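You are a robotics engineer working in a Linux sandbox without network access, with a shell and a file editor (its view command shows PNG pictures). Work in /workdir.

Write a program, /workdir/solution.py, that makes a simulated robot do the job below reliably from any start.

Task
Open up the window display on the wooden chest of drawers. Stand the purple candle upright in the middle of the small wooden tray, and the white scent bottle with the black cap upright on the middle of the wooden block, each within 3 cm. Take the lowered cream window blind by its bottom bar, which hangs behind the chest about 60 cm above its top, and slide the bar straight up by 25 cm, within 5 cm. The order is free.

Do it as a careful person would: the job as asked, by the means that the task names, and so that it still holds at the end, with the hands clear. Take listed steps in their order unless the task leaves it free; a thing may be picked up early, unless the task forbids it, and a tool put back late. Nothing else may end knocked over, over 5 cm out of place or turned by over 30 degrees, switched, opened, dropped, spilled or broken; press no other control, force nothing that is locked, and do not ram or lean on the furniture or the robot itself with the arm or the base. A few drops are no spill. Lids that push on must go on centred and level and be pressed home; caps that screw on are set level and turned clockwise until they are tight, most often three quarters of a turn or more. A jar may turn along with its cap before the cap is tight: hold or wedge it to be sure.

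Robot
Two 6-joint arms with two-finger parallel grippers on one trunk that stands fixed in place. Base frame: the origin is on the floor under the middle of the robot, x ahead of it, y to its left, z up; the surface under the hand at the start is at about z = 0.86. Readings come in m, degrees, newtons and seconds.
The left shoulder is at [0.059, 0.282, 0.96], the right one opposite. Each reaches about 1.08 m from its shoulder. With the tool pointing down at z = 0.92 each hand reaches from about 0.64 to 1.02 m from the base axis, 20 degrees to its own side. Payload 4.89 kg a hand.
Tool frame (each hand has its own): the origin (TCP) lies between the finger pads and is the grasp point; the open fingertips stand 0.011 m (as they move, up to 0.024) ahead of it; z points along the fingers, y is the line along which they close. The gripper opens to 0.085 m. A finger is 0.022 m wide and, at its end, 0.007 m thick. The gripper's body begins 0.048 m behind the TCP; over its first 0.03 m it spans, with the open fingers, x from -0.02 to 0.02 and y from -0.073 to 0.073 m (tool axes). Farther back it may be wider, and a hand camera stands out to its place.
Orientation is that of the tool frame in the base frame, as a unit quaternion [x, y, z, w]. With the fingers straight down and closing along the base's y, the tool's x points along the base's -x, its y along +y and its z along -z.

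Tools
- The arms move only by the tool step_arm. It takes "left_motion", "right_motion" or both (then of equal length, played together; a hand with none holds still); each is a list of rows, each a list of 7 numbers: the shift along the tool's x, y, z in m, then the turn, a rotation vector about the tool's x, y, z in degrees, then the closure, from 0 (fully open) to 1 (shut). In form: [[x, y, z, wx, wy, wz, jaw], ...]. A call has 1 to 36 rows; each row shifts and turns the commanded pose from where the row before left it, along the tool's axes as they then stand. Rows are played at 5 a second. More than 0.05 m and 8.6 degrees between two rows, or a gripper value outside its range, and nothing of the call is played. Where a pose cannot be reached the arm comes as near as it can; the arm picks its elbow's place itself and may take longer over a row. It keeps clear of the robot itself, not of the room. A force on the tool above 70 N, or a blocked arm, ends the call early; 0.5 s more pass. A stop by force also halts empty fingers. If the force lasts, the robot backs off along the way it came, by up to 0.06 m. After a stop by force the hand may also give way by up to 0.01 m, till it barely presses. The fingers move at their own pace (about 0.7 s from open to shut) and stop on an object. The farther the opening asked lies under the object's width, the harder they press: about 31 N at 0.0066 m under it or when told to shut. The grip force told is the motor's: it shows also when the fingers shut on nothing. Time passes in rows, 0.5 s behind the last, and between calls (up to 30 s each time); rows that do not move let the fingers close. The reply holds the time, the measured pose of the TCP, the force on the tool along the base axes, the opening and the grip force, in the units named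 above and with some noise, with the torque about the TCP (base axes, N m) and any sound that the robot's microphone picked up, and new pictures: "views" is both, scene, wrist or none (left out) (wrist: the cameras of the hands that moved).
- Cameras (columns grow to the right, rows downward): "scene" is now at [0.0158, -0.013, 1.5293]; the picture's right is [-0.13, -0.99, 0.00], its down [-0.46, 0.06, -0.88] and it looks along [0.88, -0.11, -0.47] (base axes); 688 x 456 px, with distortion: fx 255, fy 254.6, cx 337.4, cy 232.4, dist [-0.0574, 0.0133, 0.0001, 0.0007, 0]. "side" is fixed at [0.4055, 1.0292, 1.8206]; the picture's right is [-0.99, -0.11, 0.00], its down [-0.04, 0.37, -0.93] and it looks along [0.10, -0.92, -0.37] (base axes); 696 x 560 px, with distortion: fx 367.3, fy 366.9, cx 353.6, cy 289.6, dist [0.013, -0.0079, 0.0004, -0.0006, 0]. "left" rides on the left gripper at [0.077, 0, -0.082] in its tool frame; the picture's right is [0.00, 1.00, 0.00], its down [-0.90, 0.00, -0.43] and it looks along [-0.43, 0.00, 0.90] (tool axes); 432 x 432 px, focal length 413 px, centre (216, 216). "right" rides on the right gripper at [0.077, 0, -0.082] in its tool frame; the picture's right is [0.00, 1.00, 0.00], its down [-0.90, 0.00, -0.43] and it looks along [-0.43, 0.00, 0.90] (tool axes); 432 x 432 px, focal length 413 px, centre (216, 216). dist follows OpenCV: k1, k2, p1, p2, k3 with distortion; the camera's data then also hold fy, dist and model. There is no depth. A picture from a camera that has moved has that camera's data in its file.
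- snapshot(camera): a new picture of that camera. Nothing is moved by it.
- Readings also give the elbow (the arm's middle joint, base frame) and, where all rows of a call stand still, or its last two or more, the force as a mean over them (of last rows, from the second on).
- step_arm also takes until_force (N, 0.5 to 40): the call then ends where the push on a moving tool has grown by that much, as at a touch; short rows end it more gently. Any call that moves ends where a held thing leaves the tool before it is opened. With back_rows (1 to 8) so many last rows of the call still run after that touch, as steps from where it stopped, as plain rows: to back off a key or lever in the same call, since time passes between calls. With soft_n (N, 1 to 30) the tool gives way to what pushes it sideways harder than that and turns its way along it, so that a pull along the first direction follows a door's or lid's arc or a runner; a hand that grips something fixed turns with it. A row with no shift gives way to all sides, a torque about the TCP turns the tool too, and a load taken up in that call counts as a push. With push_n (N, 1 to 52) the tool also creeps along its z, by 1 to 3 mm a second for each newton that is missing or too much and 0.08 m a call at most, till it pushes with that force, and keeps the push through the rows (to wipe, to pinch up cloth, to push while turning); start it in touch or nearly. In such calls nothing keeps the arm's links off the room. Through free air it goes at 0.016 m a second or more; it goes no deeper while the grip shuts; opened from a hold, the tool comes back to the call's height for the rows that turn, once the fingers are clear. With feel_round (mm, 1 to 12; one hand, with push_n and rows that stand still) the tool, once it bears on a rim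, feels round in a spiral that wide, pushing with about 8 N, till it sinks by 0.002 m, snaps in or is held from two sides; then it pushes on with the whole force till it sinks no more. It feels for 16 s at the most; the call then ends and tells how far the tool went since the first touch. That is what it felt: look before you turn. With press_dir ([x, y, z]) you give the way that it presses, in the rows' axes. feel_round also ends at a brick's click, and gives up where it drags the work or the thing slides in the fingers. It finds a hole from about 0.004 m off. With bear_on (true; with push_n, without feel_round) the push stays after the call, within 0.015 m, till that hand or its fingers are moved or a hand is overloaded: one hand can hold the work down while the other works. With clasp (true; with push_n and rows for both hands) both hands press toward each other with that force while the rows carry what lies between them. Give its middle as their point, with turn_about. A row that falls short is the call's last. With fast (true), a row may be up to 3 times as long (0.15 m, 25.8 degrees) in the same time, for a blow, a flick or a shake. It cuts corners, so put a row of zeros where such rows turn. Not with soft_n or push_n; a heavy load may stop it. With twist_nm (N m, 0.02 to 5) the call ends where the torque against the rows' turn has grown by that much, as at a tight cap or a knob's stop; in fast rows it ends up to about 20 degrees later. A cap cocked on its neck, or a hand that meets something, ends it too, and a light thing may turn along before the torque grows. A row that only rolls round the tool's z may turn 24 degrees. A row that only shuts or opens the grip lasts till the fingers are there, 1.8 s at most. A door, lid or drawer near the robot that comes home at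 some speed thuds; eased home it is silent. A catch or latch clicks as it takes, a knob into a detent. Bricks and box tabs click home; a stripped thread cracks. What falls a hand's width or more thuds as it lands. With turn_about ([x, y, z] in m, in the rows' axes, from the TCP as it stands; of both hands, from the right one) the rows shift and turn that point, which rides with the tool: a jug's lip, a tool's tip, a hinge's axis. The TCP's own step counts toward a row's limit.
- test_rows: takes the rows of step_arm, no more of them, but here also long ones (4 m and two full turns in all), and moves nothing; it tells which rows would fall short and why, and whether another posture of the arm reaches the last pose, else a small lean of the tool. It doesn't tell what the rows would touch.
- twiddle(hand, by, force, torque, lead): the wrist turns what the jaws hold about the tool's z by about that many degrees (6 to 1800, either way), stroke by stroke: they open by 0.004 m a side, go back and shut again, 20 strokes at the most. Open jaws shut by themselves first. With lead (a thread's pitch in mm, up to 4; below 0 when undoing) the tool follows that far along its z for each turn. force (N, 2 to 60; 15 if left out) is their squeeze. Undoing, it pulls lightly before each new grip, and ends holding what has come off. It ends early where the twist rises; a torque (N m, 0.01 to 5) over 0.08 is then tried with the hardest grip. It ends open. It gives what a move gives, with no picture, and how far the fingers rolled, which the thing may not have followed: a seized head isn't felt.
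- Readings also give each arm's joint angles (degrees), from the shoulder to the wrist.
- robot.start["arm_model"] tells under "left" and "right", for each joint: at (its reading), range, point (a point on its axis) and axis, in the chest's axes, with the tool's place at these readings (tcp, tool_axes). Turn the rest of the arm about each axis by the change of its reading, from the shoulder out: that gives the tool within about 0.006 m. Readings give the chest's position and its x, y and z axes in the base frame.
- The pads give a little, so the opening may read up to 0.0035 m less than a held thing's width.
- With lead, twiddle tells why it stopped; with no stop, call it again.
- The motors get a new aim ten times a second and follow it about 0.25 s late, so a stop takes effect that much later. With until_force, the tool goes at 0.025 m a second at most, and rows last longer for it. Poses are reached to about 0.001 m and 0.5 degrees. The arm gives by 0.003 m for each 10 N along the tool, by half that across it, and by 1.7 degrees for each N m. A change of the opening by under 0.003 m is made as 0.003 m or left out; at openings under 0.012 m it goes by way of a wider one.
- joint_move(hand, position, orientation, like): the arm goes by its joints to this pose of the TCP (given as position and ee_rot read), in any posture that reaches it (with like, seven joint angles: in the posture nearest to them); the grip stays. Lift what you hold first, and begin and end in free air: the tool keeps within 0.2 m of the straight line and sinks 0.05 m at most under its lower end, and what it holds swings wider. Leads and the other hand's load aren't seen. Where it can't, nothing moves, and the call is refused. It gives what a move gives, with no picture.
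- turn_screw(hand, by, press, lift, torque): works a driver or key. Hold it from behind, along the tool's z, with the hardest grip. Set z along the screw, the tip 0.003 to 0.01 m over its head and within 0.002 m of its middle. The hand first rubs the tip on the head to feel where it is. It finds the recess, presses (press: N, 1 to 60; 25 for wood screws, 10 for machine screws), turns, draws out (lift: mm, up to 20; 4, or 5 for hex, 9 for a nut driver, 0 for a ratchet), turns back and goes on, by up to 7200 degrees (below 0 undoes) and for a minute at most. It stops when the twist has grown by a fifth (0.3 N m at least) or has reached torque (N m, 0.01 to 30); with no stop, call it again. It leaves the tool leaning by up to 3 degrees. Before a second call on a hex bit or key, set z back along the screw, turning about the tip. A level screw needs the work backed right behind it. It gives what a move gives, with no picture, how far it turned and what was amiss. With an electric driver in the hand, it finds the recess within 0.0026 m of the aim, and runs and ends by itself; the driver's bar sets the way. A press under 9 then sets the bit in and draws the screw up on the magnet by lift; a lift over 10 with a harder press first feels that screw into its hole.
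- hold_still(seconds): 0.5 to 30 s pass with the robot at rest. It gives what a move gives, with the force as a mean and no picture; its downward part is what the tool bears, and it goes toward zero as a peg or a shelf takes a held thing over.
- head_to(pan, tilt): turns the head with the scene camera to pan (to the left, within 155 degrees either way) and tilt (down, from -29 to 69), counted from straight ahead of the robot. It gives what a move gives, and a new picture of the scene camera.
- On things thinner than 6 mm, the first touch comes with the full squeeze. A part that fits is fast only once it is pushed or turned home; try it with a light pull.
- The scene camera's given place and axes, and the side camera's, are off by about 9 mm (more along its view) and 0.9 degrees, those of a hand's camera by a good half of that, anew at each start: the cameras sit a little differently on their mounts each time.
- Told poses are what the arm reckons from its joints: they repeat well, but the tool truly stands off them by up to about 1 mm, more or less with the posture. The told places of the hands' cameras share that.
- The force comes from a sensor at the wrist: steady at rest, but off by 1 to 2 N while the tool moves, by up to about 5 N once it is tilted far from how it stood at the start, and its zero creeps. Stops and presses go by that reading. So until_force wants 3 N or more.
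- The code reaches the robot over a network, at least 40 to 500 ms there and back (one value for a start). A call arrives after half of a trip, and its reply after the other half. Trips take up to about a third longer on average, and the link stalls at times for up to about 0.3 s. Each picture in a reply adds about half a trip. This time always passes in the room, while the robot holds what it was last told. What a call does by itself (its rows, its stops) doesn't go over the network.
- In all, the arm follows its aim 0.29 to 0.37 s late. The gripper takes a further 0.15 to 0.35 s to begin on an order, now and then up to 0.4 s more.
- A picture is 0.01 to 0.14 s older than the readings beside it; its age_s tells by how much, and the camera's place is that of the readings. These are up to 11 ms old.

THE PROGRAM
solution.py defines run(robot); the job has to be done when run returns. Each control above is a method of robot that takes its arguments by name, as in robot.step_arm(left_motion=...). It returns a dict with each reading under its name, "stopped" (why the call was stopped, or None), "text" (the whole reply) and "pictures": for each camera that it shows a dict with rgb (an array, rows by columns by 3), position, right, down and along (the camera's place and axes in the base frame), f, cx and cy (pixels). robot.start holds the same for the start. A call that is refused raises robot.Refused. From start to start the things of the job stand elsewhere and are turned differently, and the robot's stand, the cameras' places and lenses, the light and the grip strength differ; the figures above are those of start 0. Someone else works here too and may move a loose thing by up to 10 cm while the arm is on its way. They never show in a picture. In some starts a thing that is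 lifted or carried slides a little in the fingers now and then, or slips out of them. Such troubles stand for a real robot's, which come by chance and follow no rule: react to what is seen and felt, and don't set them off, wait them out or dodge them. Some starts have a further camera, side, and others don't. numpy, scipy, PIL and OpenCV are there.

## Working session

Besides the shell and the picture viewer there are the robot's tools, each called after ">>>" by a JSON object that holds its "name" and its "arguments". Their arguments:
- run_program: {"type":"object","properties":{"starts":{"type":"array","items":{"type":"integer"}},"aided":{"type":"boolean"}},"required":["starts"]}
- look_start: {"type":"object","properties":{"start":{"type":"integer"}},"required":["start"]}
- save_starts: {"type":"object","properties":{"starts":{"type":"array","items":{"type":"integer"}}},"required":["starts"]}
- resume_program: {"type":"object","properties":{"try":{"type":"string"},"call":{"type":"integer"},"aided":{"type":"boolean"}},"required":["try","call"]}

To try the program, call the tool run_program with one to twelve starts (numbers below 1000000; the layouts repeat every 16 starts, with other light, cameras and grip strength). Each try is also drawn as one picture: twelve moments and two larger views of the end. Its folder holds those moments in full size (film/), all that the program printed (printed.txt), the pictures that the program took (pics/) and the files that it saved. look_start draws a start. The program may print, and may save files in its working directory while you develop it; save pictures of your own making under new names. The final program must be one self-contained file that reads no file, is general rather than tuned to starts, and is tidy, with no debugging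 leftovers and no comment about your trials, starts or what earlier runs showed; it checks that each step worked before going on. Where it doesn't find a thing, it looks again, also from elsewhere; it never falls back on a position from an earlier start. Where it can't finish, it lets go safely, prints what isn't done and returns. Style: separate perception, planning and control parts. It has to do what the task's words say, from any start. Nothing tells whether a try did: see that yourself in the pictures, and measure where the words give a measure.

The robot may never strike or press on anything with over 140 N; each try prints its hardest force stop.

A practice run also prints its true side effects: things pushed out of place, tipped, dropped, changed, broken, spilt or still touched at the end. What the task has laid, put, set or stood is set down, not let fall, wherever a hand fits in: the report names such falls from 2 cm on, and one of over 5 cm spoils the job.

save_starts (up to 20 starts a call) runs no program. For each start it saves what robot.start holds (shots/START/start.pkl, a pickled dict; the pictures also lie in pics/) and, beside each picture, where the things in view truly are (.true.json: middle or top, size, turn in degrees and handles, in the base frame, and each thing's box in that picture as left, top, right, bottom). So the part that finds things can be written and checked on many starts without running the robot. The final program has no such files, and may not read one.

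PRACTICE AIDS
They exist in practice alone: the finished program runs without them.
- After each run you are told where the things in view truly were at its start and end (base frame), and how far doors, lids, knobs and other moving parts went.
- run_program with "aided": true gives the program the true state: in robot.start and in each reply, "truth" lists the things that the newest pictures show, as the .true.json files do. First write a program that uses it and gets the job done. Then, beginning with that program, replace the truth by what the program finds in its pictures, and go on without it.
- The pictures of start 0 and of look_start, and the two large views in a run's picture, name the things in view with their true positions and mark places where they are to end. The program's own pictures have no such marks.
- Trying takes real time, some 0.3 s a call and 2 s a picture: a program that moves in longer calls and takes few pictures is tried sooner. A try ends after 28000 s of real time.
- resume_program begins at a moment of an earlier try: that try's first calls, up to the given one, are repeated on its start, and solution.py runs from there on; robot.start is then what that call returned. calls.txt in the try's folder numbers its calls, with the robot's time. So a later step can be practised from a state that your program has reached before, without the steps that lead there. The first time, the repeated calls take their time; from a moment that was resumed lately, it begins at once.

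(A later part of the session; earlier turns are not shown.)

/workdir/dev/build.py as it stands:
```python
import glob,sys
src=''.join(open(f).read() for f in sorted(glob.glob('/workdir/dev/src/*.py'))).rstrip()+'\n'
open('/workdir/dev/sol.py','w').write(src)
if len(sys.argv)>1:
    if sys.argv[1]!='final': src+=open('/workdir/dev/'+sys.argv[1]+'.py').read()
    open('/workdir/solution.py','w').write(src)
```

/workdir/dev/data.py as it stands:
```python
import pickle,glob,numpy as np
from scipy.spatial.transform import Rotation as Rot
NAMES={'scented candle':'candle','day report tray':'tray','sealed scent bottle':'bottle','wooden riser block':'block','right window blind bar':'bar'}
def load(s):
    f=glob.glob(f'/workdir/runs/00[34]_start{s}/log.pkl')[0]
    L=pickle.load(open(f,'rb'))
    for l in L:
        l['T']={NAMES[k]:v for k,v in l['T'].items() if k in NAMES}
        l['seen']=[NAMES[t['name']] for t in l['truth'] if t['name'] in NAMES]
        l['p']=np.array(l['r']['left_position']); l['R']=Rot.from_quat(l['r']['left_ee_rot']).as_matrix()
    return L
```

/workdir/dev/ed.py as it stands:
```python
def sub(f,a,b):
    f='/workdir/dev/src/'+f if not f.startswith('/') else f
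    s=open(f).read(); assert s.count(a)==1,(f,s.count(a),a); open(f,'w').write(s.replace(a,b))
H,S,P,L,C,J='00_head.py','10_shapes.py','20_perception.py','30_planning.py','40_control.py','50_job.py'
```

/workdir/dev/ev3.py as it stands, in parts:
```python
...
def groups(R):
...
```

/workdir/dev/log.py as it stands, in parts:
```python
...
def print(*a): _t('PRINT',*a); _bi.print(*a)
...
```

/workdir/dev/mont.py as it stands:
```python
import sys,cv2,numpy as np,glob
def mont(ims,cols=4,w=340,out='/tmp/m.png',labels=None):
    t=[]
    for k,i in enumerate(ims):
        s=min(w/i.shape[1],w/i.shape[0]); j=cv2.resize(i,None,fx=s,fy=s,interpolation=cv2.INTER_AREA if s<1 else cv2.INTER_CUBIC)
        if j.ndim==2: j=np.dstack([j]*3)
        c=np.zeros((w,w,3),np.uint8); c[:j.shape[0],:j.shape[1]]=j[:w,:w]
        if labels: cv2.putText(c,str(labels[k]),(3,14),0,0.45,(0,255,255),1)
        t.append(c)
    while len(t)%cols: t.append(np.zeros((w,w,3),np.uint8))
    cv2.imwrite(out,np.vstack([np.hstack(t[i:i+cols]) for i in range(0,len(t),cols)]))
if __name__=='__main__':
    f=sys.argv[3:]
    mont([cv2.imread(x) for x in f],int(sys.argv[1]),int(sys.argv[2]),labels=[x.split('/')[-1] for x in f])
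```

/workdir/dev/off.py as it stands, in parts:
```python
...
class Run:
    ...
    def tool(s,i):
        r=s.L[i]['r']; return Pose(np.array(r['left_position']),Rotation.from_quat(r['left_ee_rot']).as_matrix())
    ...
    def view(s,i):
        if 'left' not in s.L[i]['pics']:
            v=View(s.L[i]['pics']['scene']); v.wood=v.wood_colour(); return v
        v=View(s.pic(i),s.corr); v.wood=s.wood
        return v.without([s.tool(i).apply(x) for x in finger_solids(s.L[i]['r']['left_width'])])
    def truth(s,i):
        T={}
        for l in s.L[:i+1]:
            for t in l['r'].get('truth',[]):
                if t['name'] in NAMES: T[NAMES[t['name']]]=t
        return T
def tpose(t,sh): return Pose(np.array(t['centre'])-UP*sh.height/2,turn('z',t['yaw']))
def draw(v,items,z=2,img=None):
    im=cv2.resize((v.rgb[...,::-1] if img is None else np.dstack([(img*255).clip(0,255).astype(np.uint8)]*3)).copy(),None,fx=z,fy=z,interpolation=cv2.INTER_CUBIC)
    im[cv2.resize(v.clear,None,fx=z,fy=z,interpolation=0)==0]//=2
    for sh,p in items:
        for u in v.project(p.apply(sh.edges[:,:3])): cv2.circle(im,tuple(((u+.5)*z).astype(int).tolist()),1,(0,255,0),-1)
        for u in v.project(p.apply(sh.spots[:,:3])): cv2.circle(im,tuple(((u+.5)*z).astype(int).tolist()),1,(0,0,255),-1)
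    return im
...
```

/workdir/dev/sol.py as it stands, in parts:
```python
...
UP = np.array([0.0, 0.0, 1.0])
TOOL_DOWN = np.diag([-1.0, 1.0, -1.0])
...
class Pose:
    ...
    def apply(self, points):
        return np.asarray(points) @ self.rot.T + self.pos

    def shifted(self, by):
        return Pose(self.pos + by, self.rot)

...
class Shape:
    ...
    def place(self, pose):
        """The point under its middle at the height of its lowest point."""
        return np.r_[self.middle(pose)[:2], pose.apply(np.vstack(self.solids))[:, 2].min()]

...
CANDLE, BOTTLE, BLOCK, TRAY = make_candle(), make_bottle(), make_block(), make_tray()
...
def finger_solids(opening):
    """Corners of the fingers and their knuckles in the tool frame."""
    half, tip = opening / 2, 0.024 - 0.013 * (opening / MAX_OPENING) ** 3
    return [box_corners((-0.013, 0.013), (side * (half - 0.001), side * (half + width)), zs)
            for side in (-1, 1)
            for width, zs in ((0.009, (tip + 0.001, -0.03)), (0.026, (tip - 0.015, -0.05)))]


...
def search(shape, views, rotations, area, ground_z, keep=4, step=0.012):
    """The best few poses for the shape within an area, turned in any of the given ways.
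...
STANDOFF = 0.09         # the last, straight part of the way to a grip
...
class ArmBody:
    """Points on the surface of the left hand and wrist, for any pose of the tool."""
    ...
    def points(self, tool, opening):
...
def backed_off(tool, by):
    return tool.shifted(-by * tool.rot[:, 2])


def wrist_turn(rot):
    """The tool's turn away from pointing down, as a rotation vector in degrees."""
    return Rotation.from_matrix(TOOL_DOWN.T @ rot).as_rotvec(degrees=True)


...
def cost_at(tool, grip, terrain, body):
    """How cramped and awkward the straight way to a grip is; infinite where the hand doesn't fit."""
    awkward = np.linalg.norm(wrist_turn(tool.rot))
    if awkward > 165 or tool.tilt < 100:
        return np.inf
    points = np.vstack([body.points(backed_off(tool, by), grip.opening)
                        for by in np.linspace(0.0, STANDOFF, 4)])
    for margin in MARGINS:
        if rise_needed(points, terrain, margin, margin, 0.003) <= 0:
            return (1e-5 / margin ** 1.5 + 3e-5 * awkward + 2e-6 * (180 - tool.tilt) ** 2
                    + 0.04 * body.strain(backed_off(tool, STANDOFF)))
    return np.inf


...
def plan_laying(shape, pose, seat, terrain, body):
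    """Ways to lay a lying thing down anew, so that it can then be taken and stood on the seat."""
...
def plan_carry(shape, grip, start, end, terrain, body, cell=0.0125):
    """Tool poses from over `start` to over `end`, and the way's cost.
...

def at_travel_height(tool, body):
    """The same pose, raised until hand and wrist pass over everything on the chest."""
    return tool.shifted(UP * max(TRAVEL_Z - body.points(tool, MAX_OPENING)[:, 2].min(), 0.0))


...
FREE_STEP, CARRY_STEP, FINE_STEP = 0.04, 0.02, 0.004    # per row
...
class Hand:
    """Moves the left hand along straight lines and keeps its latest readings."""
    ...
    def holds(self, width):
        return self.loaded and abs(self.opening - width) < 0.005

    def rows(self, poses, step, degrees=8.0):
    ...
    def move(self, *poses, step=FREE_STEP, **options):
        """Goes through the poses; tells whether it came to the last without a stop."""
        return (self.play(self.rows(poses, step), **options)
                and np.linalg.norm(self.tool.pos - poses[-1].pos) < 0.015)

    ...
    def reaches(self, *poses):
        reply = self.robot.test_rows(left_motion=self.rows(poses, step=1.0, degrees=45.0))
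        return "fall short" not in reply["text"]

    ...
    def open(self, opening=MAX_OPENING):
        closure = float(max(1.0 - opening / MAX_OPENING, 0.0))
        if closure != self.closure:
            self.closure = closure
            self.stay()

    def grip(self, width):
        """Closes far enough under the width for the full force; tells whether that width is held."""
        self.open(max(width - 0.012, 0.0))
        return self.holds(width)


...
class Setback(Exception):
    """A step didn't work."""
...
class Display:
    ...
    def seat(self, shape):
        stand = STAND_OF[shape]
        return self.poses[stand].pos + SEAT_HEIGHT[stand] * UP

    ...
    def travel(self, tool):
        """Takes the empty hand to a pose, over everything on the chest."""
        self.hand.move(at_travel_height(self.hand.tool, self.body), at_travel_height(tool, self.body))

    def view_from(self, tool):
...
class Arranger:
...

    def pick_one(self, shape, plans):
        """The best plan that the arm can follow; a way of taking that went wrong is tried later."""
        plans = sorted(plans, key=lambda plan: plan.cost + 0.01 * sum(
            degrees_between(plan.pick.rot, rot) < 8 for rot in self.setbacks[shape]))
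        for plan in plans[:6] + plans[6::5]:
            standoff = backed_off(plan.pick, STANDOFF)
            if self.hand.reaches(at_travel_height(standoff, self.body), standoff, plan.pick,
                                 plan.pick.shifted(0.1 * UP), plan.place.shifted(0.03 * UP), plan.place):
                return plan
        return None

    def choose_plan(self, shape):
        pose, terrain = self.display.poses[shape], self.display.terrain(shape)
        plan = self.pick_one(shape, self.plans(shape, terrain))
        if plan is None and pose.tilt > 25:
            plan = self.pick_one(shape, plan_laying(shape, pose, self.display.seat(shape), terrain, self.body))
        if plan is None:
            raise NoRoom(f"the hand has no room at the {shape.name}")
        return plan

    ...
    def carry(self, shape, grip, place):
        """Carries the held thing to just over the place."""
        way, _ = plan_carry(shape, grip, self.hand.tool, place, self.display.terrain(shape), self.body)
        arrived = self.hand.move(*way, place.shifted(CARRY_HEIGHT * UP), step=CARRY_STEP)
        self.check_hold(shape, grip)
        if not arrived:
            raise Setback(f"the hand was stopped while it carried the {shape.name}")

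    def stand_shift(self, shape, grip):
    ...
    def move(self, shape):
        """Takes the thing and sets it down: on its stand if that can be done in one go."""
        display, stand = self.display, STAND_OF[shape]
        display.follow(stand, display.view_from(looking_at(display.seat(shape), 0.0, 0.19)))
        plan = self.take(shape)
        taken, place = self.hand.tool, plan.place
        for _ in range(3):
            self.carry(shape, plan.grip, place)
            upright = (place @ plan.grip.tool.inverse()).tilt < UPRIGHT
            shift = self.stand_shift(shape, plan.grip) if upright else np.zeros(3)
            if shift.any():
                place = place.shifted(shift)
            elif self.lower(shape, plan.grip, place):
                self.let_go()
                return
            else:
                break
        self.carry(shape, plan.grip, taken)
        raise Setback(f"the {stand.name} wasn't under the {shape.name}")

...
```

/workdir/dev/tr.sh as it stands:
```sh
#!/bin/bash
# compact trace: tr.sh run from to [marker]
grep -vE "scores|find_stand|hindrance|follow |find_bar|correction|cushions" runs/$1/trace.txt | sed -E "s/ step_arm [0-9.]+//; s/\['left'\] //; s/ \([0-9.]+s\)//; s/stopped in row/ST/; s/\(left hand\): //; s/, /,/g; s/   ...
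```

```bash
cd /workdir && dev/tr.sh 011_start35 1 700 "DROPPED candle" | grep -vE "PIC" | cut -c1-190 | sed -n 1,60p
```

```text
DROPPED candle P([0.564 0.3766 0.9647] yaw 180 tilt 180 az 153)
PRINT Setback: injected drop; looking again.
63 [0.5635,0.3765,1.1318] F [0.4,-0.1,-0.8] w 0.0853 0.1 
64 [0.3492,0.3175,1.3497] F [0.9,0.1,-0.5] w 0.0853 0.0 
66 [0.3487,0.0802,1.3498] F [0.2,0.3,-0.4] w 0.0853 0.0 
 find_loose candle -> P([0.5775 0.3859 0.86 ] yaw 13 tilt 0 az 0)
 find_loose bottle -> P([0.5312 0.2058 0.8991] yaw -146 tilt 95 az 101)
68 [0.5467,0.1081,1.1325] F [0.2,-0.3,-0.4] w 0.0853 0.1 
70 [0.3851,0.1756,1.1324] F [0.4,-0.2,-0.2] w 0.0853 0.1 
72 [0.3854,0.3629,1.1333] F [0.0,-0.4,-0.3] w 0.0853 0.0 
74 [0.5474,0.4303,1.1342] F [0.1,-0.1,0.0] w 0.0853 0.0 
 find_loose bottle -> P([0.5383 0.2053 0.8875] yaw 104 tilt 90 az 104)
76 [0.6062,0.2252,1.1418] F [0.2,0.3,0.0] w 0.0853 0.0 
78 [0.4437,0.2922,1.141] F [0.8,-0.2,-0.2] w 0.0853 0.0 
80 [0.4437,0.4797,1.142] F [0.3,-0.8,-0.4] w 0.0853 0.0 
82 [0.606,0.5466,1.142] F [-0.2,-0.6,0.0] w 0.0853 0.0 
 find_loose candle -> P([0.5669 0.3783 0.885 ] yaw 12 tilt 0 az 0)
84 [0.5261,0.3301,1.1324] F [0.5,0.4,0.0] w 0.0853 0.1 
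 find_again tray -> P([0.6437 0.328 0.86 ] yaw 13 tilt 0 az 0)
 choose_plan candle -> Plan(w 0.076 pick P([0.5669 0.3783 0.943 ] yaw 172 tilt 180 az 0) place P([0.6437 0.328 0.922 ] yaw -180 tilt 180 az 0) cost 0.0058)
87 [0.5669,0.3784,1.1318] F [0.3,-0.2,-0.4] w 0.0853 0.0 
 find_again candle -> P([0.5659 0.3781 0.885 ] yaw 11 tilt 0 az 0)
89 [0.567,0.3787,1.0332] F [0.2,-0.2,0.3] w 0.0853 0.0 
 find_again candle -> P([0.5671 0.3774 0.885 ] yaw 10 tilt 0 az 0)
91 [0.5671,0.3776,1.0234] F [0.4,-0.1,0.2] w 0.0853 0.0 
92 [0.5672,0.3769,0.9422] F [0.3,0.0,0.4] w 0.0853 0.1 
93 [0.5672,0.377,0.9425] F [0.4,0.3,1.2] w 0.0756 31.4 
94 [0.6434,0.3276,0.9445] F [-0.4,0.0,-3.7] w 0.0756 31.9 
 find_again tray -> None
 stand_shift candle -> [0. 0. 0.]
96 [0.643,0.3275,0.9219] F [0.8,-0.3,-1.7] w 0.0756 31.6 ST 8 F changed by as much
 lower candle -> True
97 [0.643,0.3276,0.922] F [0.3,0.1,0.1] w 0.0853 0.0 
98 [0.6422,0.3285,1.1322] F [0.0,0.3,-0.6] w 0.0853 0.0 
99 [0.3486,0.3206,1.3492] F [0.4,0.1,-0.3] w 0.0853 0.1 
101 [0.3494,0.0798,1.3506] F [0.1,0.3,-0.4] w 0.0853 0.0 
 find_loose candle -> P([0.6426 0.3317 0.86 ] yaw -3 tilt 0 az 0)
 find_loose bottle -> P([0.5318 0.2058 0.8988] yaw -139 tilt 95 az 101)
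103 [0.5483,0.1092,1.1325] F [-0.1,0.4,0.2] w 0.0853 0.1 
105 [0.3865,0.1755,1.132] F [0.7,0.1,0.1] w 0.0853 0.0 
107 [0.386,0.3631,1.132] F [0.6,-0.3,-0.3] w 0.0853 0.0 
109 [0.5484,0.4302,1.1317] F [0.4,-0.1,0.0] w 0.0853 0.0 
 find_loose bottle -> P([0.5395 0.2052 0.8878] yaw -175 tilt 90 az 105)
111 [0.6188,0.1712,1.1414] F [0.4,0.2,-0.1] w 0.0853 0.0 
113 [0.5093,0.2386,1.1411] F [0.8,0.1,-0.2] w 0.0853 0.0 
115 [0.5094,0.4251,1.142] F [0.4,-0.3,0.1] w 0.0853 0.0 
117 [0.6194,0.4922,1.1418] F [-0.5,0.0,0.1] w 0.0853 0.1 
 find_loose candle -> P([0.6427 0.3286 0.864 ] yaw -12 tilt 0 az 0)
119 [0.4179,0.1264,1.1893] F [0.3,0.6,-0.1] w 0.0853 0.1 
 find_again block -> P([0.5327 0.1245 0.86 ] yaw 21 tilt 0 az 0)
 choose_plan bottle -> Plan(w 0.055 pick P([0.5218 0.2722 0.8966] yaw 105 tilt 165 az -77) place P([0.5297 0.1163 1.0193] yaw 70 tilt 105 az 70) cost 0.0615)
122 [0.5164,0.2954,1.1351] F [0.8,-0.2,-0.1] w 0.0853 0.1 
123 [0.5164,0.295,1.1351] F [0.4,0.2,0.1] w 0.0792 0.0 
124 [0.5169,0.2946,0.9842] F [0.1,0.6,0.2] w 0.0792 0.1 
 find_again bottle -> P([0.5404 0.204 0.8878] yaw -174 tilt 90 az 106)
126 [0.5161,0.2903,0.9734] F [0.5,0.5,0.0] w 0.0792 0.1 
127 [0.5228,0.2707,0.8966] F [0.3,0.3,0.6] w 0.0792 0.1 
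128 [0.5232,0.2706,0.898] F [1.7,-0.5,3.6] w 0.0592 32.0 
129 [0.5303,0.1166,1.04] F [1.6,-1.4,-6.1] w 0.0592 31.7 
 find_again block -> None
```

View /workdir/runs/011_start35/film.png

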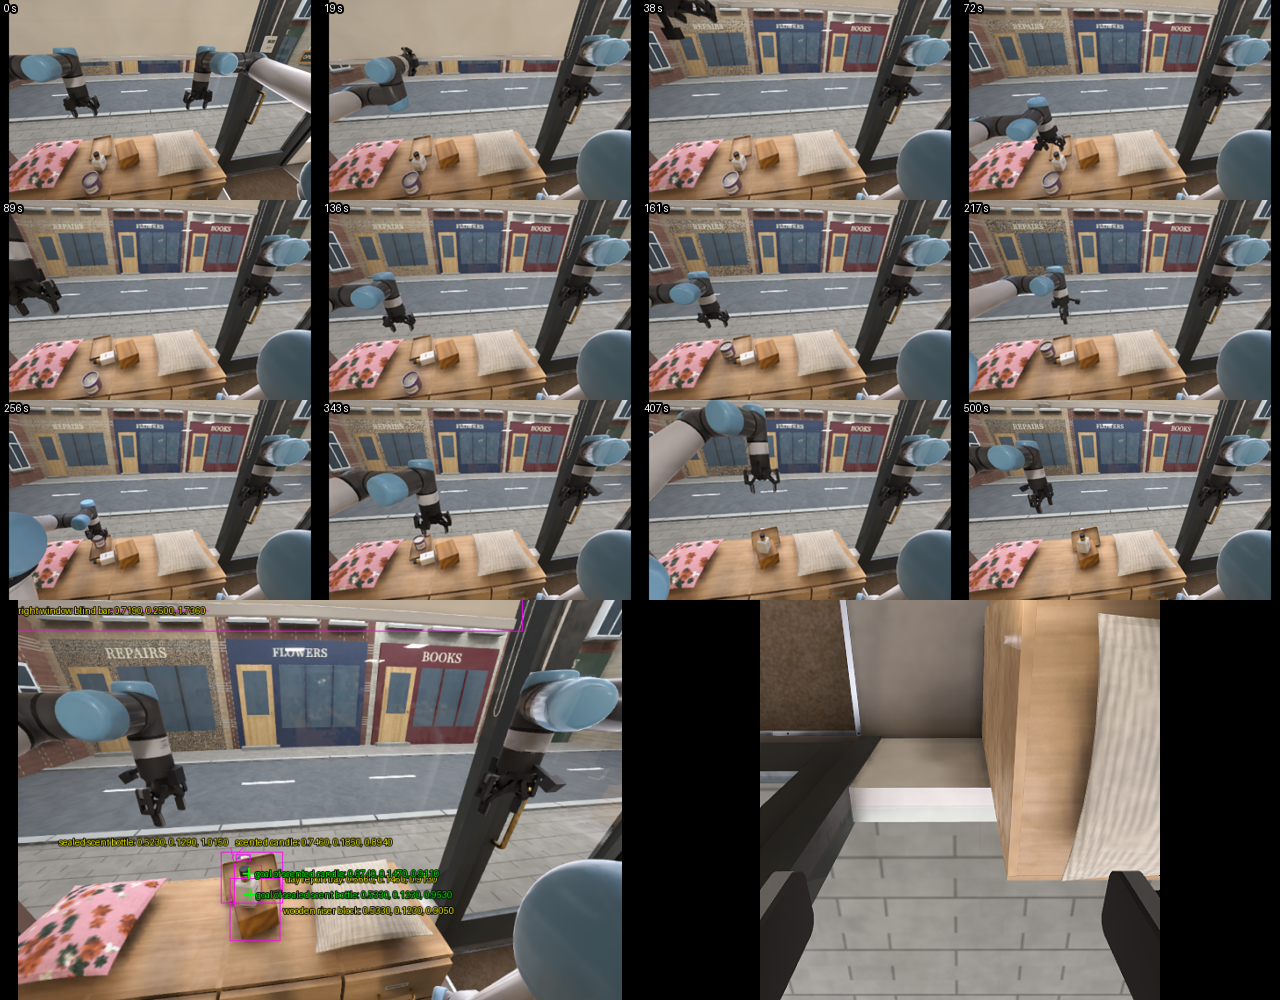

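```bash
cd /workdir && dev/tr.sh 011_start41 1 700 "DROPPED bottle" | grep -E "choose_plan|w 0.0[3-7]|find_loose|PRINT" | cut -c1-190 | sed -n 1,22p; echo; grep -E "find_loose bottle|scores|find_stand" runs/011_start37/trace.txt | sed -n 1,14p | cut -c1-160; grep -E "correction" runs/011_start37/trace.txt runs/009_start37/trace.txt; cat runs/011_start37/printed.txt
```

```text
PRINT Setback: injected drop; looking again.
 find_loose candle -> P([0.4186 0.3161 0.8979] yaw -163 tilt 89 az 121)
 find_loose bottle -> P([0.4675 0.1109 0.9032] yaw -147 tilt 98 az 86)
 find_loose bottle -> P([0.4739 0.1114 0.8883] yaw 152 tilt 89 az 90)
 find_loose candle -> P([0.3726 0.3912 0.898 ] yaw -118 tilt 89 az -60)
 choose_plan bottle -> Plan(w 0.055 pick P([0.4736 0.1846 0.8958] yaw -88 tilt 136 az -91) place P([0.4832 0.039 1.0234] yaw -140 tilt 135 az 40) cost 0.0565)
125 [0.4752,0.2479,1.1388] F [-0.2,0.2,0.4] w 0.0792 0.0 
126 [0.4756,0.2474,0.9604] F [-0.1,0.6,0.8] w 0.0792 0.1 
128 [0.472,0.2418,0.9536] F [-0.1,0.4,0.7] w 0.0792 0.0 
129 [0.4732,0.1863,0.8953] F [-0.1,0.7,0.4] w 0.0792 0.1 
130 [0.4736,0.1863,0.8972] F [-0.3,-0.1,6.5] w 0.0591 44.9 
131 [0.4852,0.0386,1.042] F [2.0,0.3,-4.2] w 0.0588 44.6 
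132 [0.4853,0.0387,1.0421] F [1.7,0.5,-4.4] w 0.0588 45.0 
134 [0.4846,0.039,1.0262] F [2.1,0.0,0.4] w 0.0588 45.0 ST 7 F changed by as much
 find_loose candle -> P([0.4183 0.3159 0.8977] yaw -160 tilt 89 az 121)
 find_loose bottle -> P([0.4893 0.0514 0.95 ] yaw 49 tilt 0 az 0)
 find_loose bottle -> P([0.4872 0.0529 0.95 ] yaw 49 tilt 0 az 0)
 find_loose candle -> P([0.3726 0.3908 0.8979] yaw 5 tilt 89 az -60)
PRINT Setback: the tray isn't where it was; looking again.
 find_loose candle -> P([0.4191 0.3164 0.8979] yaw -154 tilt 90 az 122)
 find_loose bottle -> P([0.4894 0.0511 0.95 ] yaw 52 tilt 0 az 0)
 find_loose bottle -> P([0.487 0.053 0.95 ] yaw 49 tilt 0 az 0)

      scores [0.7, 0.57, 0.57, 0.58]
  find_stand block -> P([0.6402 0.0809 0.86  ] yaw 85 tilt 0 az 0) (2.1s)
      scores [0.68, 0.68, 0.68, 0.68]
      scores [0.61, 0.61, 0.61, 0.27]
  find_loose bottle -> P([0.4607 0.0692 0.86  ] yaw 48 tilt 0 az 0) (2.3s)
      scores [0.7, 0.57, 0.57, 0.58]
  find_stand block -> P([0.6402 0.0809 0.86  ] yaw 85 tilt 0 az 0) (1.8s)
      scores [0.75, 0.45, 0.46, 0.72]
  find_stand tray -> P([0.6452 0.3717 0.86  ] yaw 5 tilt 0 az 0) (1.8s)
      scores [0.75, 0.75, 0.48, 0.67]
      scores [0.68, 0.65, 0.15, 0.12]
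      scores [0.73, 0.73, 0.73, 0.14]
      scores [0.7, 0.57, 0.57, 0.58]
  find_stand block -> P([0.6405 0.0808 0.86  ] yaw 85 tilt 0 az 0) (1.9s)
runs/011_start37/trace.txt:  camera_correction -> P([-0.0009 -0.0003 -0.0045] yaw -0 tilt 0 az 0) (0.0s)
runs/009_start37/trace.txt:  camera_correction -> P([-0.0009 -0.0004 -0.0045] yaw -0 tilt 0 az 0) (0.0s)
Setback: injected drop; looking again.
Not done: bottle
```

```bash
cd /workdir && grep -E "find_loose|scores|PIC|PRINT|choose" runs/011_start37/trace.txt | awk '/choose_plan/{n++} n>=1' | tail -32 | cut -c1-170
```

```text
      scores [0.29, 0.54]
      scores [0.62, 0.54]
  find_loose candle -> P([0.6531 0.37   0.86  ] yaw -0 tilt 0 az 0) (14.4s)
      scores [0.3, 0.33, 0.31, 0.31]
      scores [0.35, 0.44, 0.39, 0.44, 0.44, 0.46, 0.45, 0.45, 0.4, 0.43, 0.4, 0.43]
      scores [0.33, 0.46]
      scores [0.23, 0.32]
      scores [0.46, 0.32]
  find_loose bottle -> None (9.8s)
      scores [0.31, 0.29, 0.29, 0.18]
      scores [0.36, 0.52, 0.41, 0.37]
72 PIC 23 ['left'] [('candle', [0.65, 0.369, 0.906], 0), ('bottle', [0.464, 0.065, 0.925], 0)]
74 PIC 24 ['left'] [('candle', [0.65, 0.369, 0.906], 0), ('bottle', [0.464, 0.065, 0.925], 0)]
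76 PIC 25 ['left'] [('candle', [0.65, 0.369, 0.906], 0), ('bottle', [0.464, 0.065, 0.925], 0)]
      scores [0.29, 0.28, 0.29, 0.12]
      scores [0.59, 0.19, 0.19, 0.14]
  find_loose candle -> P([0.6531 0.37   0.86  ] yaw -0 tilt 0 az 0) (4.8s)
      scores [0.3, 0.3, 0.32, 0.3]
      scores [0.32, 0.45, 0.32, 0.45, 0.45, 0.45, 0.45, 0.44, 0.4, 0.43, 0.4, 0.43]
      scores [0.32, 0.45]
      scores [0.29, 0.33]
      scores [0.45, 0.33]
  find_loose bottle -> None (18.8s)
      scores [0.29, 0.31, 0.29, 0.18]
      scores [0.37, 0.41, 0.52, 0.37]
78 PIC 26 ['left'] [('candle', [0.65, 0.369, 0.906], 0), ('bottle', [0.464, 0.065, 0.925], 0)]
80 PIC 27 ['left'] [('candle', [0.65, 0.369, 0.906], 0), ('bottle', [0.464, 0.065, 0.925], 0)]
82 PIC 28 ['left'] [('candle', [0.65, 0.369, 0.906], 0), ('bottle', [0.464, 0.065, 0.925], 0)]
84 PIC 29 ['left'] [('candle', [0.65, 0.369, 0.906], 0), ('bottle', [0.464, 0.065, 0.925], 0)]
      scores [0.69, 0.7, 0.7, 0.7]
  find_loose candle -> P([0.6517 0.371  0.864 ] yaw 10 tilt 0 az 0) (3.9s)
PRINT Not done: bottle
```

```bash
cd /workdir && grep -E "find_bar|cushions|PIC|find_stand|find_loose" runs/011_start37/trace.txt | sed -n 1,44p | cut -c1-150 | grep -v PIC; python3 - <<'E'
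import sys; sys.path.insert(0,'/workdir/dev')
from off import *
R=Run('011_start37'); T=R.truth(20)
print([ (i,R.tool(i).pos.round(2).tolist()) for i in range(len(R.L)) if R.tool(i).pos[2]>1.3][4:])
mont([draw(R.view(i),[(BOTTLE,tpose(T['bottle'],BOTTLE))]) for i in (5,6,19,20,21,22)],3,400)
E
```

```text
  find_bar -> [0.689  0.303  1.4585] (0.1s)
  find_bar -> [0.69   0.303  1.7085] (0.2s)
  find_stand block -> P([0.6402 0.0809 0.86  ] yaw 85 tilt 0 az 0) (2.1s)
  find_loose candle -> P([0.4421 0.3437 0.86  ] yaw -20 tilt 0 az 0) (1.7s)
  find_loose bottle -> P([0.4607 0.0692 0.86  ] yaw 48 tilt 0 az 0) (2.3s)
  find_stand block -> P([0.6402 0.0809 0.86  ] yaw 85 tilt 0 az 0) (1.8s)
  find_stand tray -> P([0.6452 0.3717 0.86  ] yaw 5 tilt 0 az 0) (1.8s)
  find_cushions -> [-0.011999999999999816, 0.5240000000000007] (0.0s)
  find_stand block -> P([0.6405 0.0808 0.86  ] yaw 85 tilt 0 az 0) (1.9s)
  find_loose candle -> P([0.492  0.3664 0.8998] yaw -83 tilt 91 az -176) (10.5s)
  find_loose bottle -> P([0.4612 0.0691 0.86  ] yaw -43 tilt 0 az 0) (2.1s)
  find_stand block -> P([0.6405 0.0808 0.86  ] yaw 85 tilt 0 az 0) (1.7s)
  find_stand tray -> P([0.6449 0.3715 0.86  ] yaw 5 tilt 0 az 0) (1.4s)
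  find_loose candle -> P([0.4955 0.363  0.8975] yaw -86 tilt 90 az -176) (11.8s)
  find_stand block -> None (1.0s)
  find_loose candle -> P([0.6531 0.37   0.86  ] yaw -0 tilt 0 az 0) (1.7s)
  find_loose bottle -> None (5.6s)
  find_stand block -> None (0.5s)
  find_stand tray -> P([0.6567 0.3676 0.86  ] yaw 5 tilt 0 az 0) (0.5s)
  find_stand block -> None (1.5s)
  find_loose candle -> P([0.6531 0.37   0.86  ] yaw -0 tilt 0 az 0) (14.4s)
[(4, [0.47, 0.3, 1.61]), (5, [0.35, 0.32, 1.35]), (6, [0.35, 0.08, 1.35]), (10, [0.35, 0.32, 1.35]), (11, [0.35, 0.08, 1.35])]
```

View /tmp/m.png

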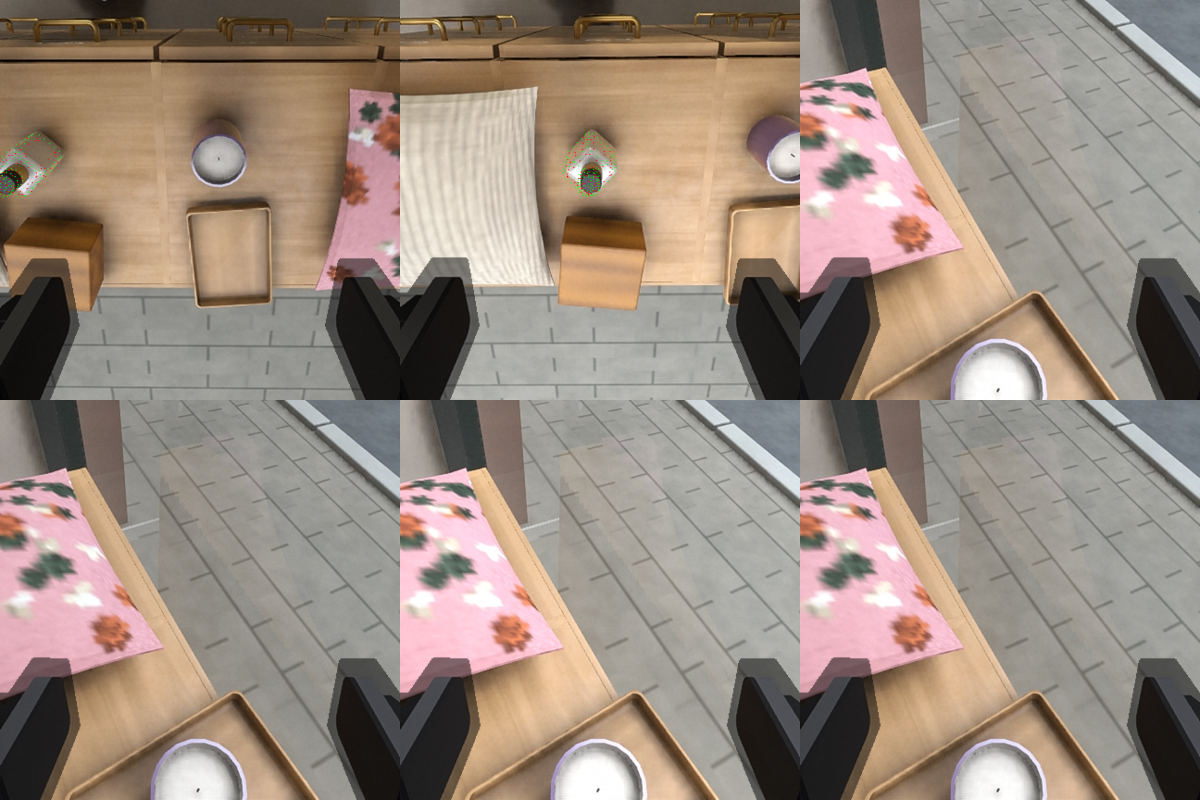

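```bash
cd /workdir && grep -E "step_arm|fall short|choose_plan" runs/011_start37/trace.txt | awk '$1>=48 && $1<=72 || /choose/' | cut -c1-260; sed -n 60,68p runs/011_start37/calls.txt | cut -c1-200
```

```text
  choose_plan candle -> Plan(w 0.076 pick P([0.4421 0.3437 0.918 ] yaw -180 tilt 180 az 0) place P([0.6503 0.3687 0.922 ] yaw -180 tilt 180 az 0) cost 0.0054) (0.3s)
49 step_arm 144.6 [0.5315, 0.3708, 1.1312] F [-0.5, 0.1, -0.2] w 0.0852 0.0 q [-10, -5, 0, 96, 92, 90, -10] 
  choose_plan candle -> Plan(w 0.076 pick P([0.4284 0.3581 0.9003] yaw -176 tilt 155 az 4) place P([0.6487 0.3665 0.9313] yaw 51 tilt 115 az 51) cost 0.0574) (0.1s)
52 step_arm 148.3 [0.3902, 0.3559, 1.1362] F [0.8, 0.2, 1.6] w 0.0852 0.1 q [-17, -42, 0, 126, 109, 84, -12] 
53 step_arm 150.7 [0.3914, 0.3559, 0.9827] F [0.3, 0.1, 1.8] w 0.0852 0.0 q [-16, -37, 0, 148, 135, 85, -11] 
55 step_arm 153.6 [0.3979, 0.3517, 0.9726] F [0.5, 0.2, 1.6] w 0.0852 0.0 q [-14, -34, 0, 148, 139, 87, -8] 
56 step_arm 157.7 [0.4301, 0.3556, 0.9003] F [-0.2, 0.0, 1.6] w 0.0852 0.0 q [-13, -14, 0, 153, 164, 87, -7] 
57 step_arm 159.1 [0.43, 0.3557, 0.8999] F [-0.4, 0.3, 1.8] w 0.076 21.7 q [-13, -14, 0, 153, 164, 87, -7] 
58 step_arm 167.3 [0.6487, 0.3665, 0.9537] F [0.4, 3.8, -2.4] w 0.076 22.1 q [11, 31, 0, 119, 195, 143, -141] 
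60 step_arm 171.3 [0.6484, 0.3665, 0.932] F [0.4, 3.3, -1.7] w 0.076 21.8 q [11, 34, 0, 119, 198, 143, -141] stopped in row 8 (left hand): the force on the tool changed by as much
61 step_arm 172.9 [0.6483, 0.3665, 0.932] F [0.4, 3.3, 1.4] w 0.0852 0.0 q [11, 34, 0, 119, 198, 143, -141] 
62 step_arm 176.0 [0.6494, 0.3668, 1.1488] F [0.3, 3.2, 1.1] w 0.0852 0.2 q [11, 10, 0, 110, 166, 143, -141] 
63 step_arm 177.5 [0.6227, 0.3627, 1.1671] F [0.4, 2.7, 0.6] w 0.0852 0.1 q [12, 6, 0, 107, 145, 146, -120] 
65 step_arm 179.9 [0.6228, 0.3627, 1.1671] F [0.6, 2.3, 0.9] w 0.0852 0.1 q [12, 6, 0, 107, 145, 146, -120] 
67 step_arm 191.6 [0.6228, 0.3627, 1.1671] F [0.7, 2.6, 0.7] w 0.0852 0.0 q [12, 6, 0, 107, 145, 146, -120] 
69 step_arm 194.0 [0.6228, 0.3627, 1.1671] F [0.8, 2.5, 0.8] w 0.0852 0.0 q [12, 6, 0, 107, 145, 146, -120] 
71 step_arm 223.6 [0.6228, 0.3627, 1.1671] F [0.7, 2.6, 0.9] w 0.0852 0.0 q [12, 6, 0, 107, 145, 146, -120] 
60 171.3 s step_arm
61 172.9 s step_arm
62 176.0 s step_arm
63 177.5 s step_arm
64 178.5 s step_arm
65 179.9 s step_arm
66 181.0 s step_arm
67 191.6 s step_arm
68 192.6 s step_arm
```

```bash
cd /workdir && (cat dev/sol.py; cat <<'E'

def run(robot):
    hand, body = Hand(robot), ArmBody(robot.start) if "arm_model" in robot.start else None
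    t=Pose(np.array([0.35,0.32,1.35]),TOOL_DOWN)
    rows=hand.rows([t],FREE_STEP); print(len(rows), wrist_turn(hand.tool.rot))
    print(robot.test_rows(left_motion=rows)["text"])
    r=robot.step_arm(left_motion=rows); print(r["text"][:900]); print(r["stopped"])
    r=robot.joint_move(hand="left",position=[0.5,0.32,1.3],orientation=[0,1,0,0],like=[0,-4,0,81,77,90,0]); print(r["text"][:600])
E
) > solution.py
```

```text
(no output)
```

>>> {"name": "resume_program", "arguments": {"try": "011_start37", "call": 62, "aided": true}}

```text
start 37: the program ran to its end; ended at 181 s after 3 calls; force stops 0; side effects: none; picture: runs/012_start37/film.png
truly, at the start (base frame, m): scented candle middle [0.448, 0.339, 0.902], turned 115.0 degrees; day report tray middle [0.653, 0.366, 0.872], turned -175.0 degrees; sealed scent bottle middle [0.464, 0.065, 0.925], turned 47.0 degrees; wooden riser block middle [0.645, 0.075, 0.905], turned -96.0 degrees; right window blind bar middle [0.719, 0.3, 1.485], slid to 0.0 (shut 0.0, open 0.875); scatter cushion middle [0.518, -0.169, 0.918]
truly, at the end (base frame, m): scented candle middle [0.65, 0.369, 0.906], turned -18.0 degrees; day report tray middle [0.653, 0.366, 0.872], turned -175.0 degrees; sealed scent bottle middle [0.464, 0.065, 0.925], turned 47.0 degrees; wooden riser block middle [0.645, 0.075, 0.905], turned -96.0 degrees; right window blind bar middle [0.719, 0.3, 1.734], slid to 0.2495 (shut 0.0, open 0.875)
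truly, parts that move: right window blind bar slides from 0 (shut) to 875 (open) mm: 0 at the start, 0 to 249.5 on the way, 249.5 at the end; knee s drawer slides from 0 (shut) to 296 (open) mm: 0 at the start, 0 to 0 on the way, 0 at the end; wool s drawer slides from 0 (shut) to 296 (open) mm: 0 at the start, 0 to 0 on the way, 0 at the end
18 [-71.55921934  33.86547418 111.90330597]
left hand would fall short: row 2, 3, 4, 5, 6, 7, 8, 9, 10, 11, 12, 13, 14, 15, 16, 17, 18 (row 2: the arm would meet the robot's body; short by 0.008 m and 3.0 degrees; another posture of the arm reaches the last pose)
clock: 177.5
left_position: [0.623, 0.3623, 1.1669]
left_ee_rot: [0.725, 0.461, 0.461, -0.222]
left_ft_force: [0.5, 2.4, 1.0]
left_moment: [-0.27, 0.11, -0.1]
left_width: 0.0852
left_finger_force: 0.2
left_joint angles: [12.7, 6.1, 0.0, 106.7, 144.0, 146.1, -119.3]
left_elbow: [0.1031, 0.4031, 1.3829]
left hand out of reach, approached as far as the arm can: row 2 (row 2: the arm would meet the robot's body; short by 0.008 m and 3.0 degrees)
right_position: [0.4327, -0.5219, 1.2695]
right_ee_rot: [0.0, 1.0, 0.0, 0.0]
right_ft_force: [-0.1, 0.8, -1.0]
right_moment: [-0.12, -0.01, 0.01]
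right_width: 0.0852
right_finger_force: 0.1
right_joint angles: [-35.6, -14.2, 0.0, 83.3, 69.2, 90.0, -35.6]
right_elbow: [-0.0199, -0.354, 1.3721]
left joints allow a turn about the tool's z of: [0.0, 0.0]
chest position: [-0.0001, 0.0002, 0.9602]
chest axes: [[1.0, 0.0, 0.0001], [0.0, 1.0, -0.0001], [-0.0
None
clock: 180.8
left_position: [0.4999, 0.3194, 1.2997]
left_ee_rot: [0.0, 1.0, -0.001, 0.0]
left_ft_force: [-0.4, -0.3, 0.3]
left_moment: [0.05, -0.07, 0.01]
left_width: 0.0852
left_finger_force: 0.1
left_joint angles: [-4.4, -3.8, 0.0, 70.0, 66.2, 89.9, -4.4]
left_elbow: [0.0329, 0.411, 1.3842]
right_position: [0.4327, -0.5219, 1.2694]
right_ee_rot: [0.0, 1.0, 0.0, 0.0]
right_ft_force: [-0.7, 0.8, -0.5]
right_moment: [-0.12, -0.09, 0.0]
right_width: 0.0852
right_finger_force: 0.0
right_joint angles: [-35.6, -14.2, 0.0, 83.3, 69.2, 90.0, -35.6]
right_elbow: [-0.021, -0.354, 1.372]
chest position
```

```bash
cd /workdir/dev && python3 - <<'E'
from ed import *
sub(L,'''def at_travel_height(tool, body):''','''def pointing_down(tool):
    """The same pose with the hand's lean taken out."""
    swing = Rotation.align_vectors([-UP], [tool.rot[:, 2]])[0]
    return Pose(tool.pos, swing.as_matrix() @ tool.rot)


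def at_travel_height(tool, body):''')
sub(J,'''        self.hand.move(at_travel_height(self.hand.tool, self.body), at_travel_height(tool, self.body))
''','''        there = at_travel_height(tool, self.body)
        if not self.hand.move(at_travel_height(self.hand.tool, self.body), there):
            # A leaning hand can meet its own arm as it turns; one that points down can't.
            self.hand.move(pointing_down(at_travel_height(self.hand.tool, self.body)), pointing_down(there), there)
''')
sub(L,'''    points = np.vstack([body.points(backed_off(tool, by), grip.opening)
                        for by in np.linspace(0.0, STANDOFF, 4)])
''','''    points = np.vstack([body.points(backed_off(tool, by), grip.opening)
                        for by in np.linspace(0.0, STANDOFF, 4)]
                       + [tool.apply(finger_solids(opening)[i]) for i in (0, 2)
                          for opening in np.linspace(grip.width, grip.opening, 3)])
''')
sub(C,'''        return self.loaded and abs(self.opening - width) < 0.005
''','''        """Whether the fingers press on a thing of this width, and on nothing beside it."""
        return self.loaded and -0.005 < self.opening - width < 0.0025
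''')
sub(J,'''    def pick_one(self, shape, plans):
''','''    def pick_one(self, shape, plans, terrain):
''')
sub(J,'''            standoff = backed_off(plan.pick, STANDOFF)
            if self.hand.reaches(at_travel_height(standoff, self.body), standoff, plan.pick,
                                 plan.pick.shifted(0.1 * UP), plan.place.shifted(0.03 * UP), plan.place):
                return plan
''','''            standoff = backed_off(plan.pick, STANDOFF)
            way, _ = plan_carry(shape, plan.grip, plan.pick, plan.place, terrain, self.body)
            if self.hand.reaches(at_travel_height(standoff, self.body), standoff, plan.pick,
                                 *way[::len(way) // 8 + 1], plan.place):
                return plan
''')
sub(J,'''        plan = self.pick_one(shape, self.plans(shape, terrain))
        if plan is None and pose.tilt > 25:
            plan = self.pick_one(shape, plan_laying(shape, pose, self.display.seat(shape), terrain, self.body))
''','''        plan = self.pick_one(shape, self.plans(shape, terrain), terrain)
        if plan is None and pose.tilt > 25:
            plans = plan_laying(shape, pose, self.display.seat(shape), terrain, self.body)
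            plan = self.pick_one(shape, plans, terrain)
''')
sub(J,'''        """Carries the held thing to just over the place."""
''','''        """Carries the held thing to just over the place; tells whether it came there."""
''')
sub(J,'''        if not arrived:
            raise Setback(f"the hand was stopped while it carried the {shape.name}")
''','''        return arrived
''')
sub(J,'''            self.carry(shape, plan.grip, place)
            upright''','''            if not self.carry(shape, plan.grip, place):
                break
            upright''')
sub(J,'''        raise Setback(f"the {stand.name} wasn't under the {shape.name}")''','''        raise Setback(f"the {shape.name} didn't come to rest on the {stand.name}")''')
E
cd ..; python3 dev/build.py final; grep -h "w 0.00[0-9]* [1-9]\|w 0.01[0-9]* [1-9]" runs/0{08,09,11}*/trace.txt | awk '{for(i=1;i<=NF;i++) if($i=="w") print $(i+1)}' | sort | uniq -c | tr '\n' ' '; echo;  grep -hE "w 0.0[2-8][0-9]* [1-9][0-9]" runs/0{08,09,11}*/trace.txt | awk '{for(i=1;i<=NF;i++) if($i=="w") printf "%.3f\n", $(i+1)}' | sort | uniq -c | tr '\n' ' '; python3 - <<'E'
import sys; sys.path.insert(0,'/workdir/dev')
from off import *
from ev3 import groups
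R=Run('011_start41'); G=groups(R); print(G[:6])
g,st=G[4]; mont([draw(R.view(i),[],1) for i in [g,g+1]+list(range(st[-1][0],st[-1][0]+4))],3,400)
E
```

```text
      4 0.0074      10 0.0075      30 0.0076       6 0.0077       2 0.0078 
      3 0.028       1 0.044       1 0.045      88 0.055      14 0.056       1 0.057       7 0.059       2 0.071      17 0.074      43 0.075      91 0.076 [(5, []), (10, [(12, 4)]), (18, [(20, 4)]), (27, [(29, 4), (33, 4)]), (40, [(42, 4), (46, 4)]), (51, [(53, 4), (57, 4)])]
```

View /tmp/m.png

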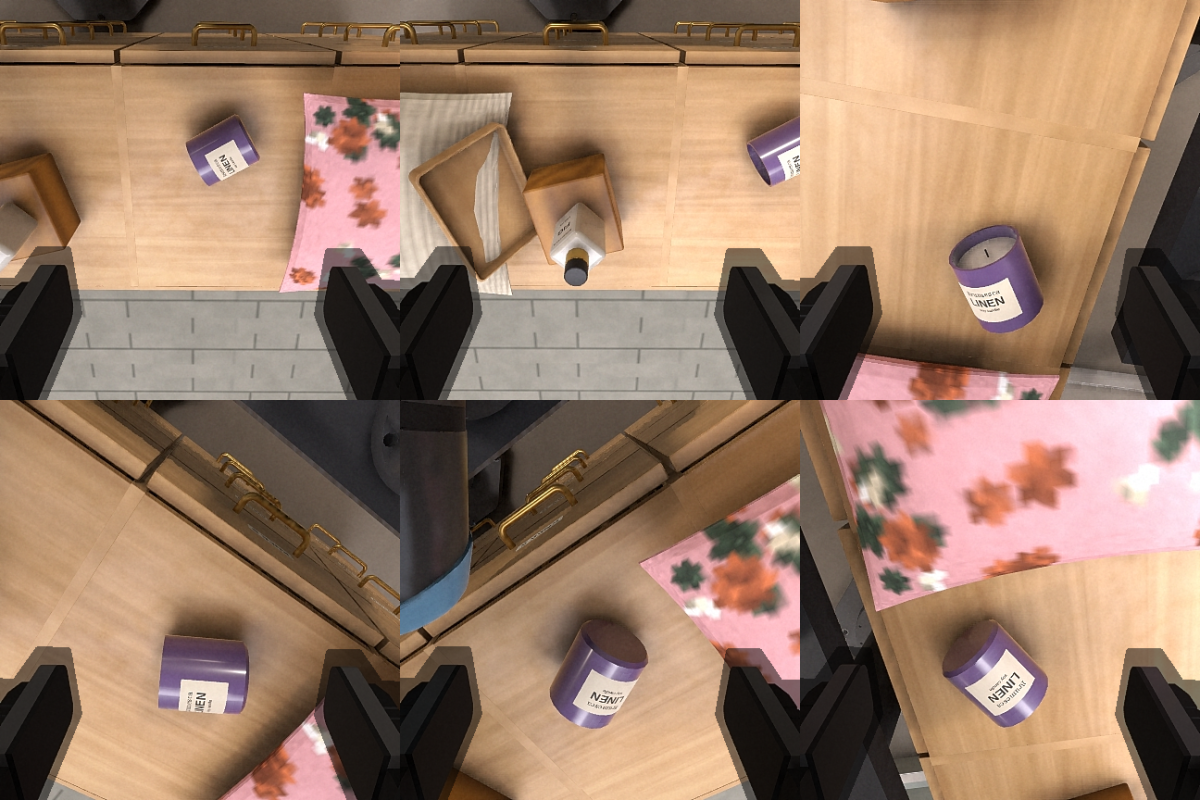

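```bash
cd /workdir && python3 dev/build.py edge && cat > dev/sum.py <<'E'
"""summary of runs: sum.py glob"""
import sys,glob,re
for d in sorted(glob.glob('/workdir/runs/'+sys.argv[1])):
    t=open(d+'/trace.txt').read()
    ev=[]
    for l in t.split('\n'):
        m=re.search(r'choose_plan (\w+) -> Plan\(w (\S+) pick .*?tilt (\d+).*?place .*?tilt (\d+).*?cost ([\d.]+)',l)
        if m: e=f'{m[1][0]}{m[3]}>{m[4]}'; ev+=[e]*(not ev or ev[-1]!=e)
        elif 'PRINT Setback' in l: ev.append('['+' '.join(l.split(':')[1].split(';')[0].split()[-3:])+']')
        elif 'draw_out' in l: ev.append('DRAG')
        elif 'PRINT Not' in l: ev.append('FAILED')
    print(d.split('/')[-1],' '.join(ev))
E
```

```text
(no output)
```

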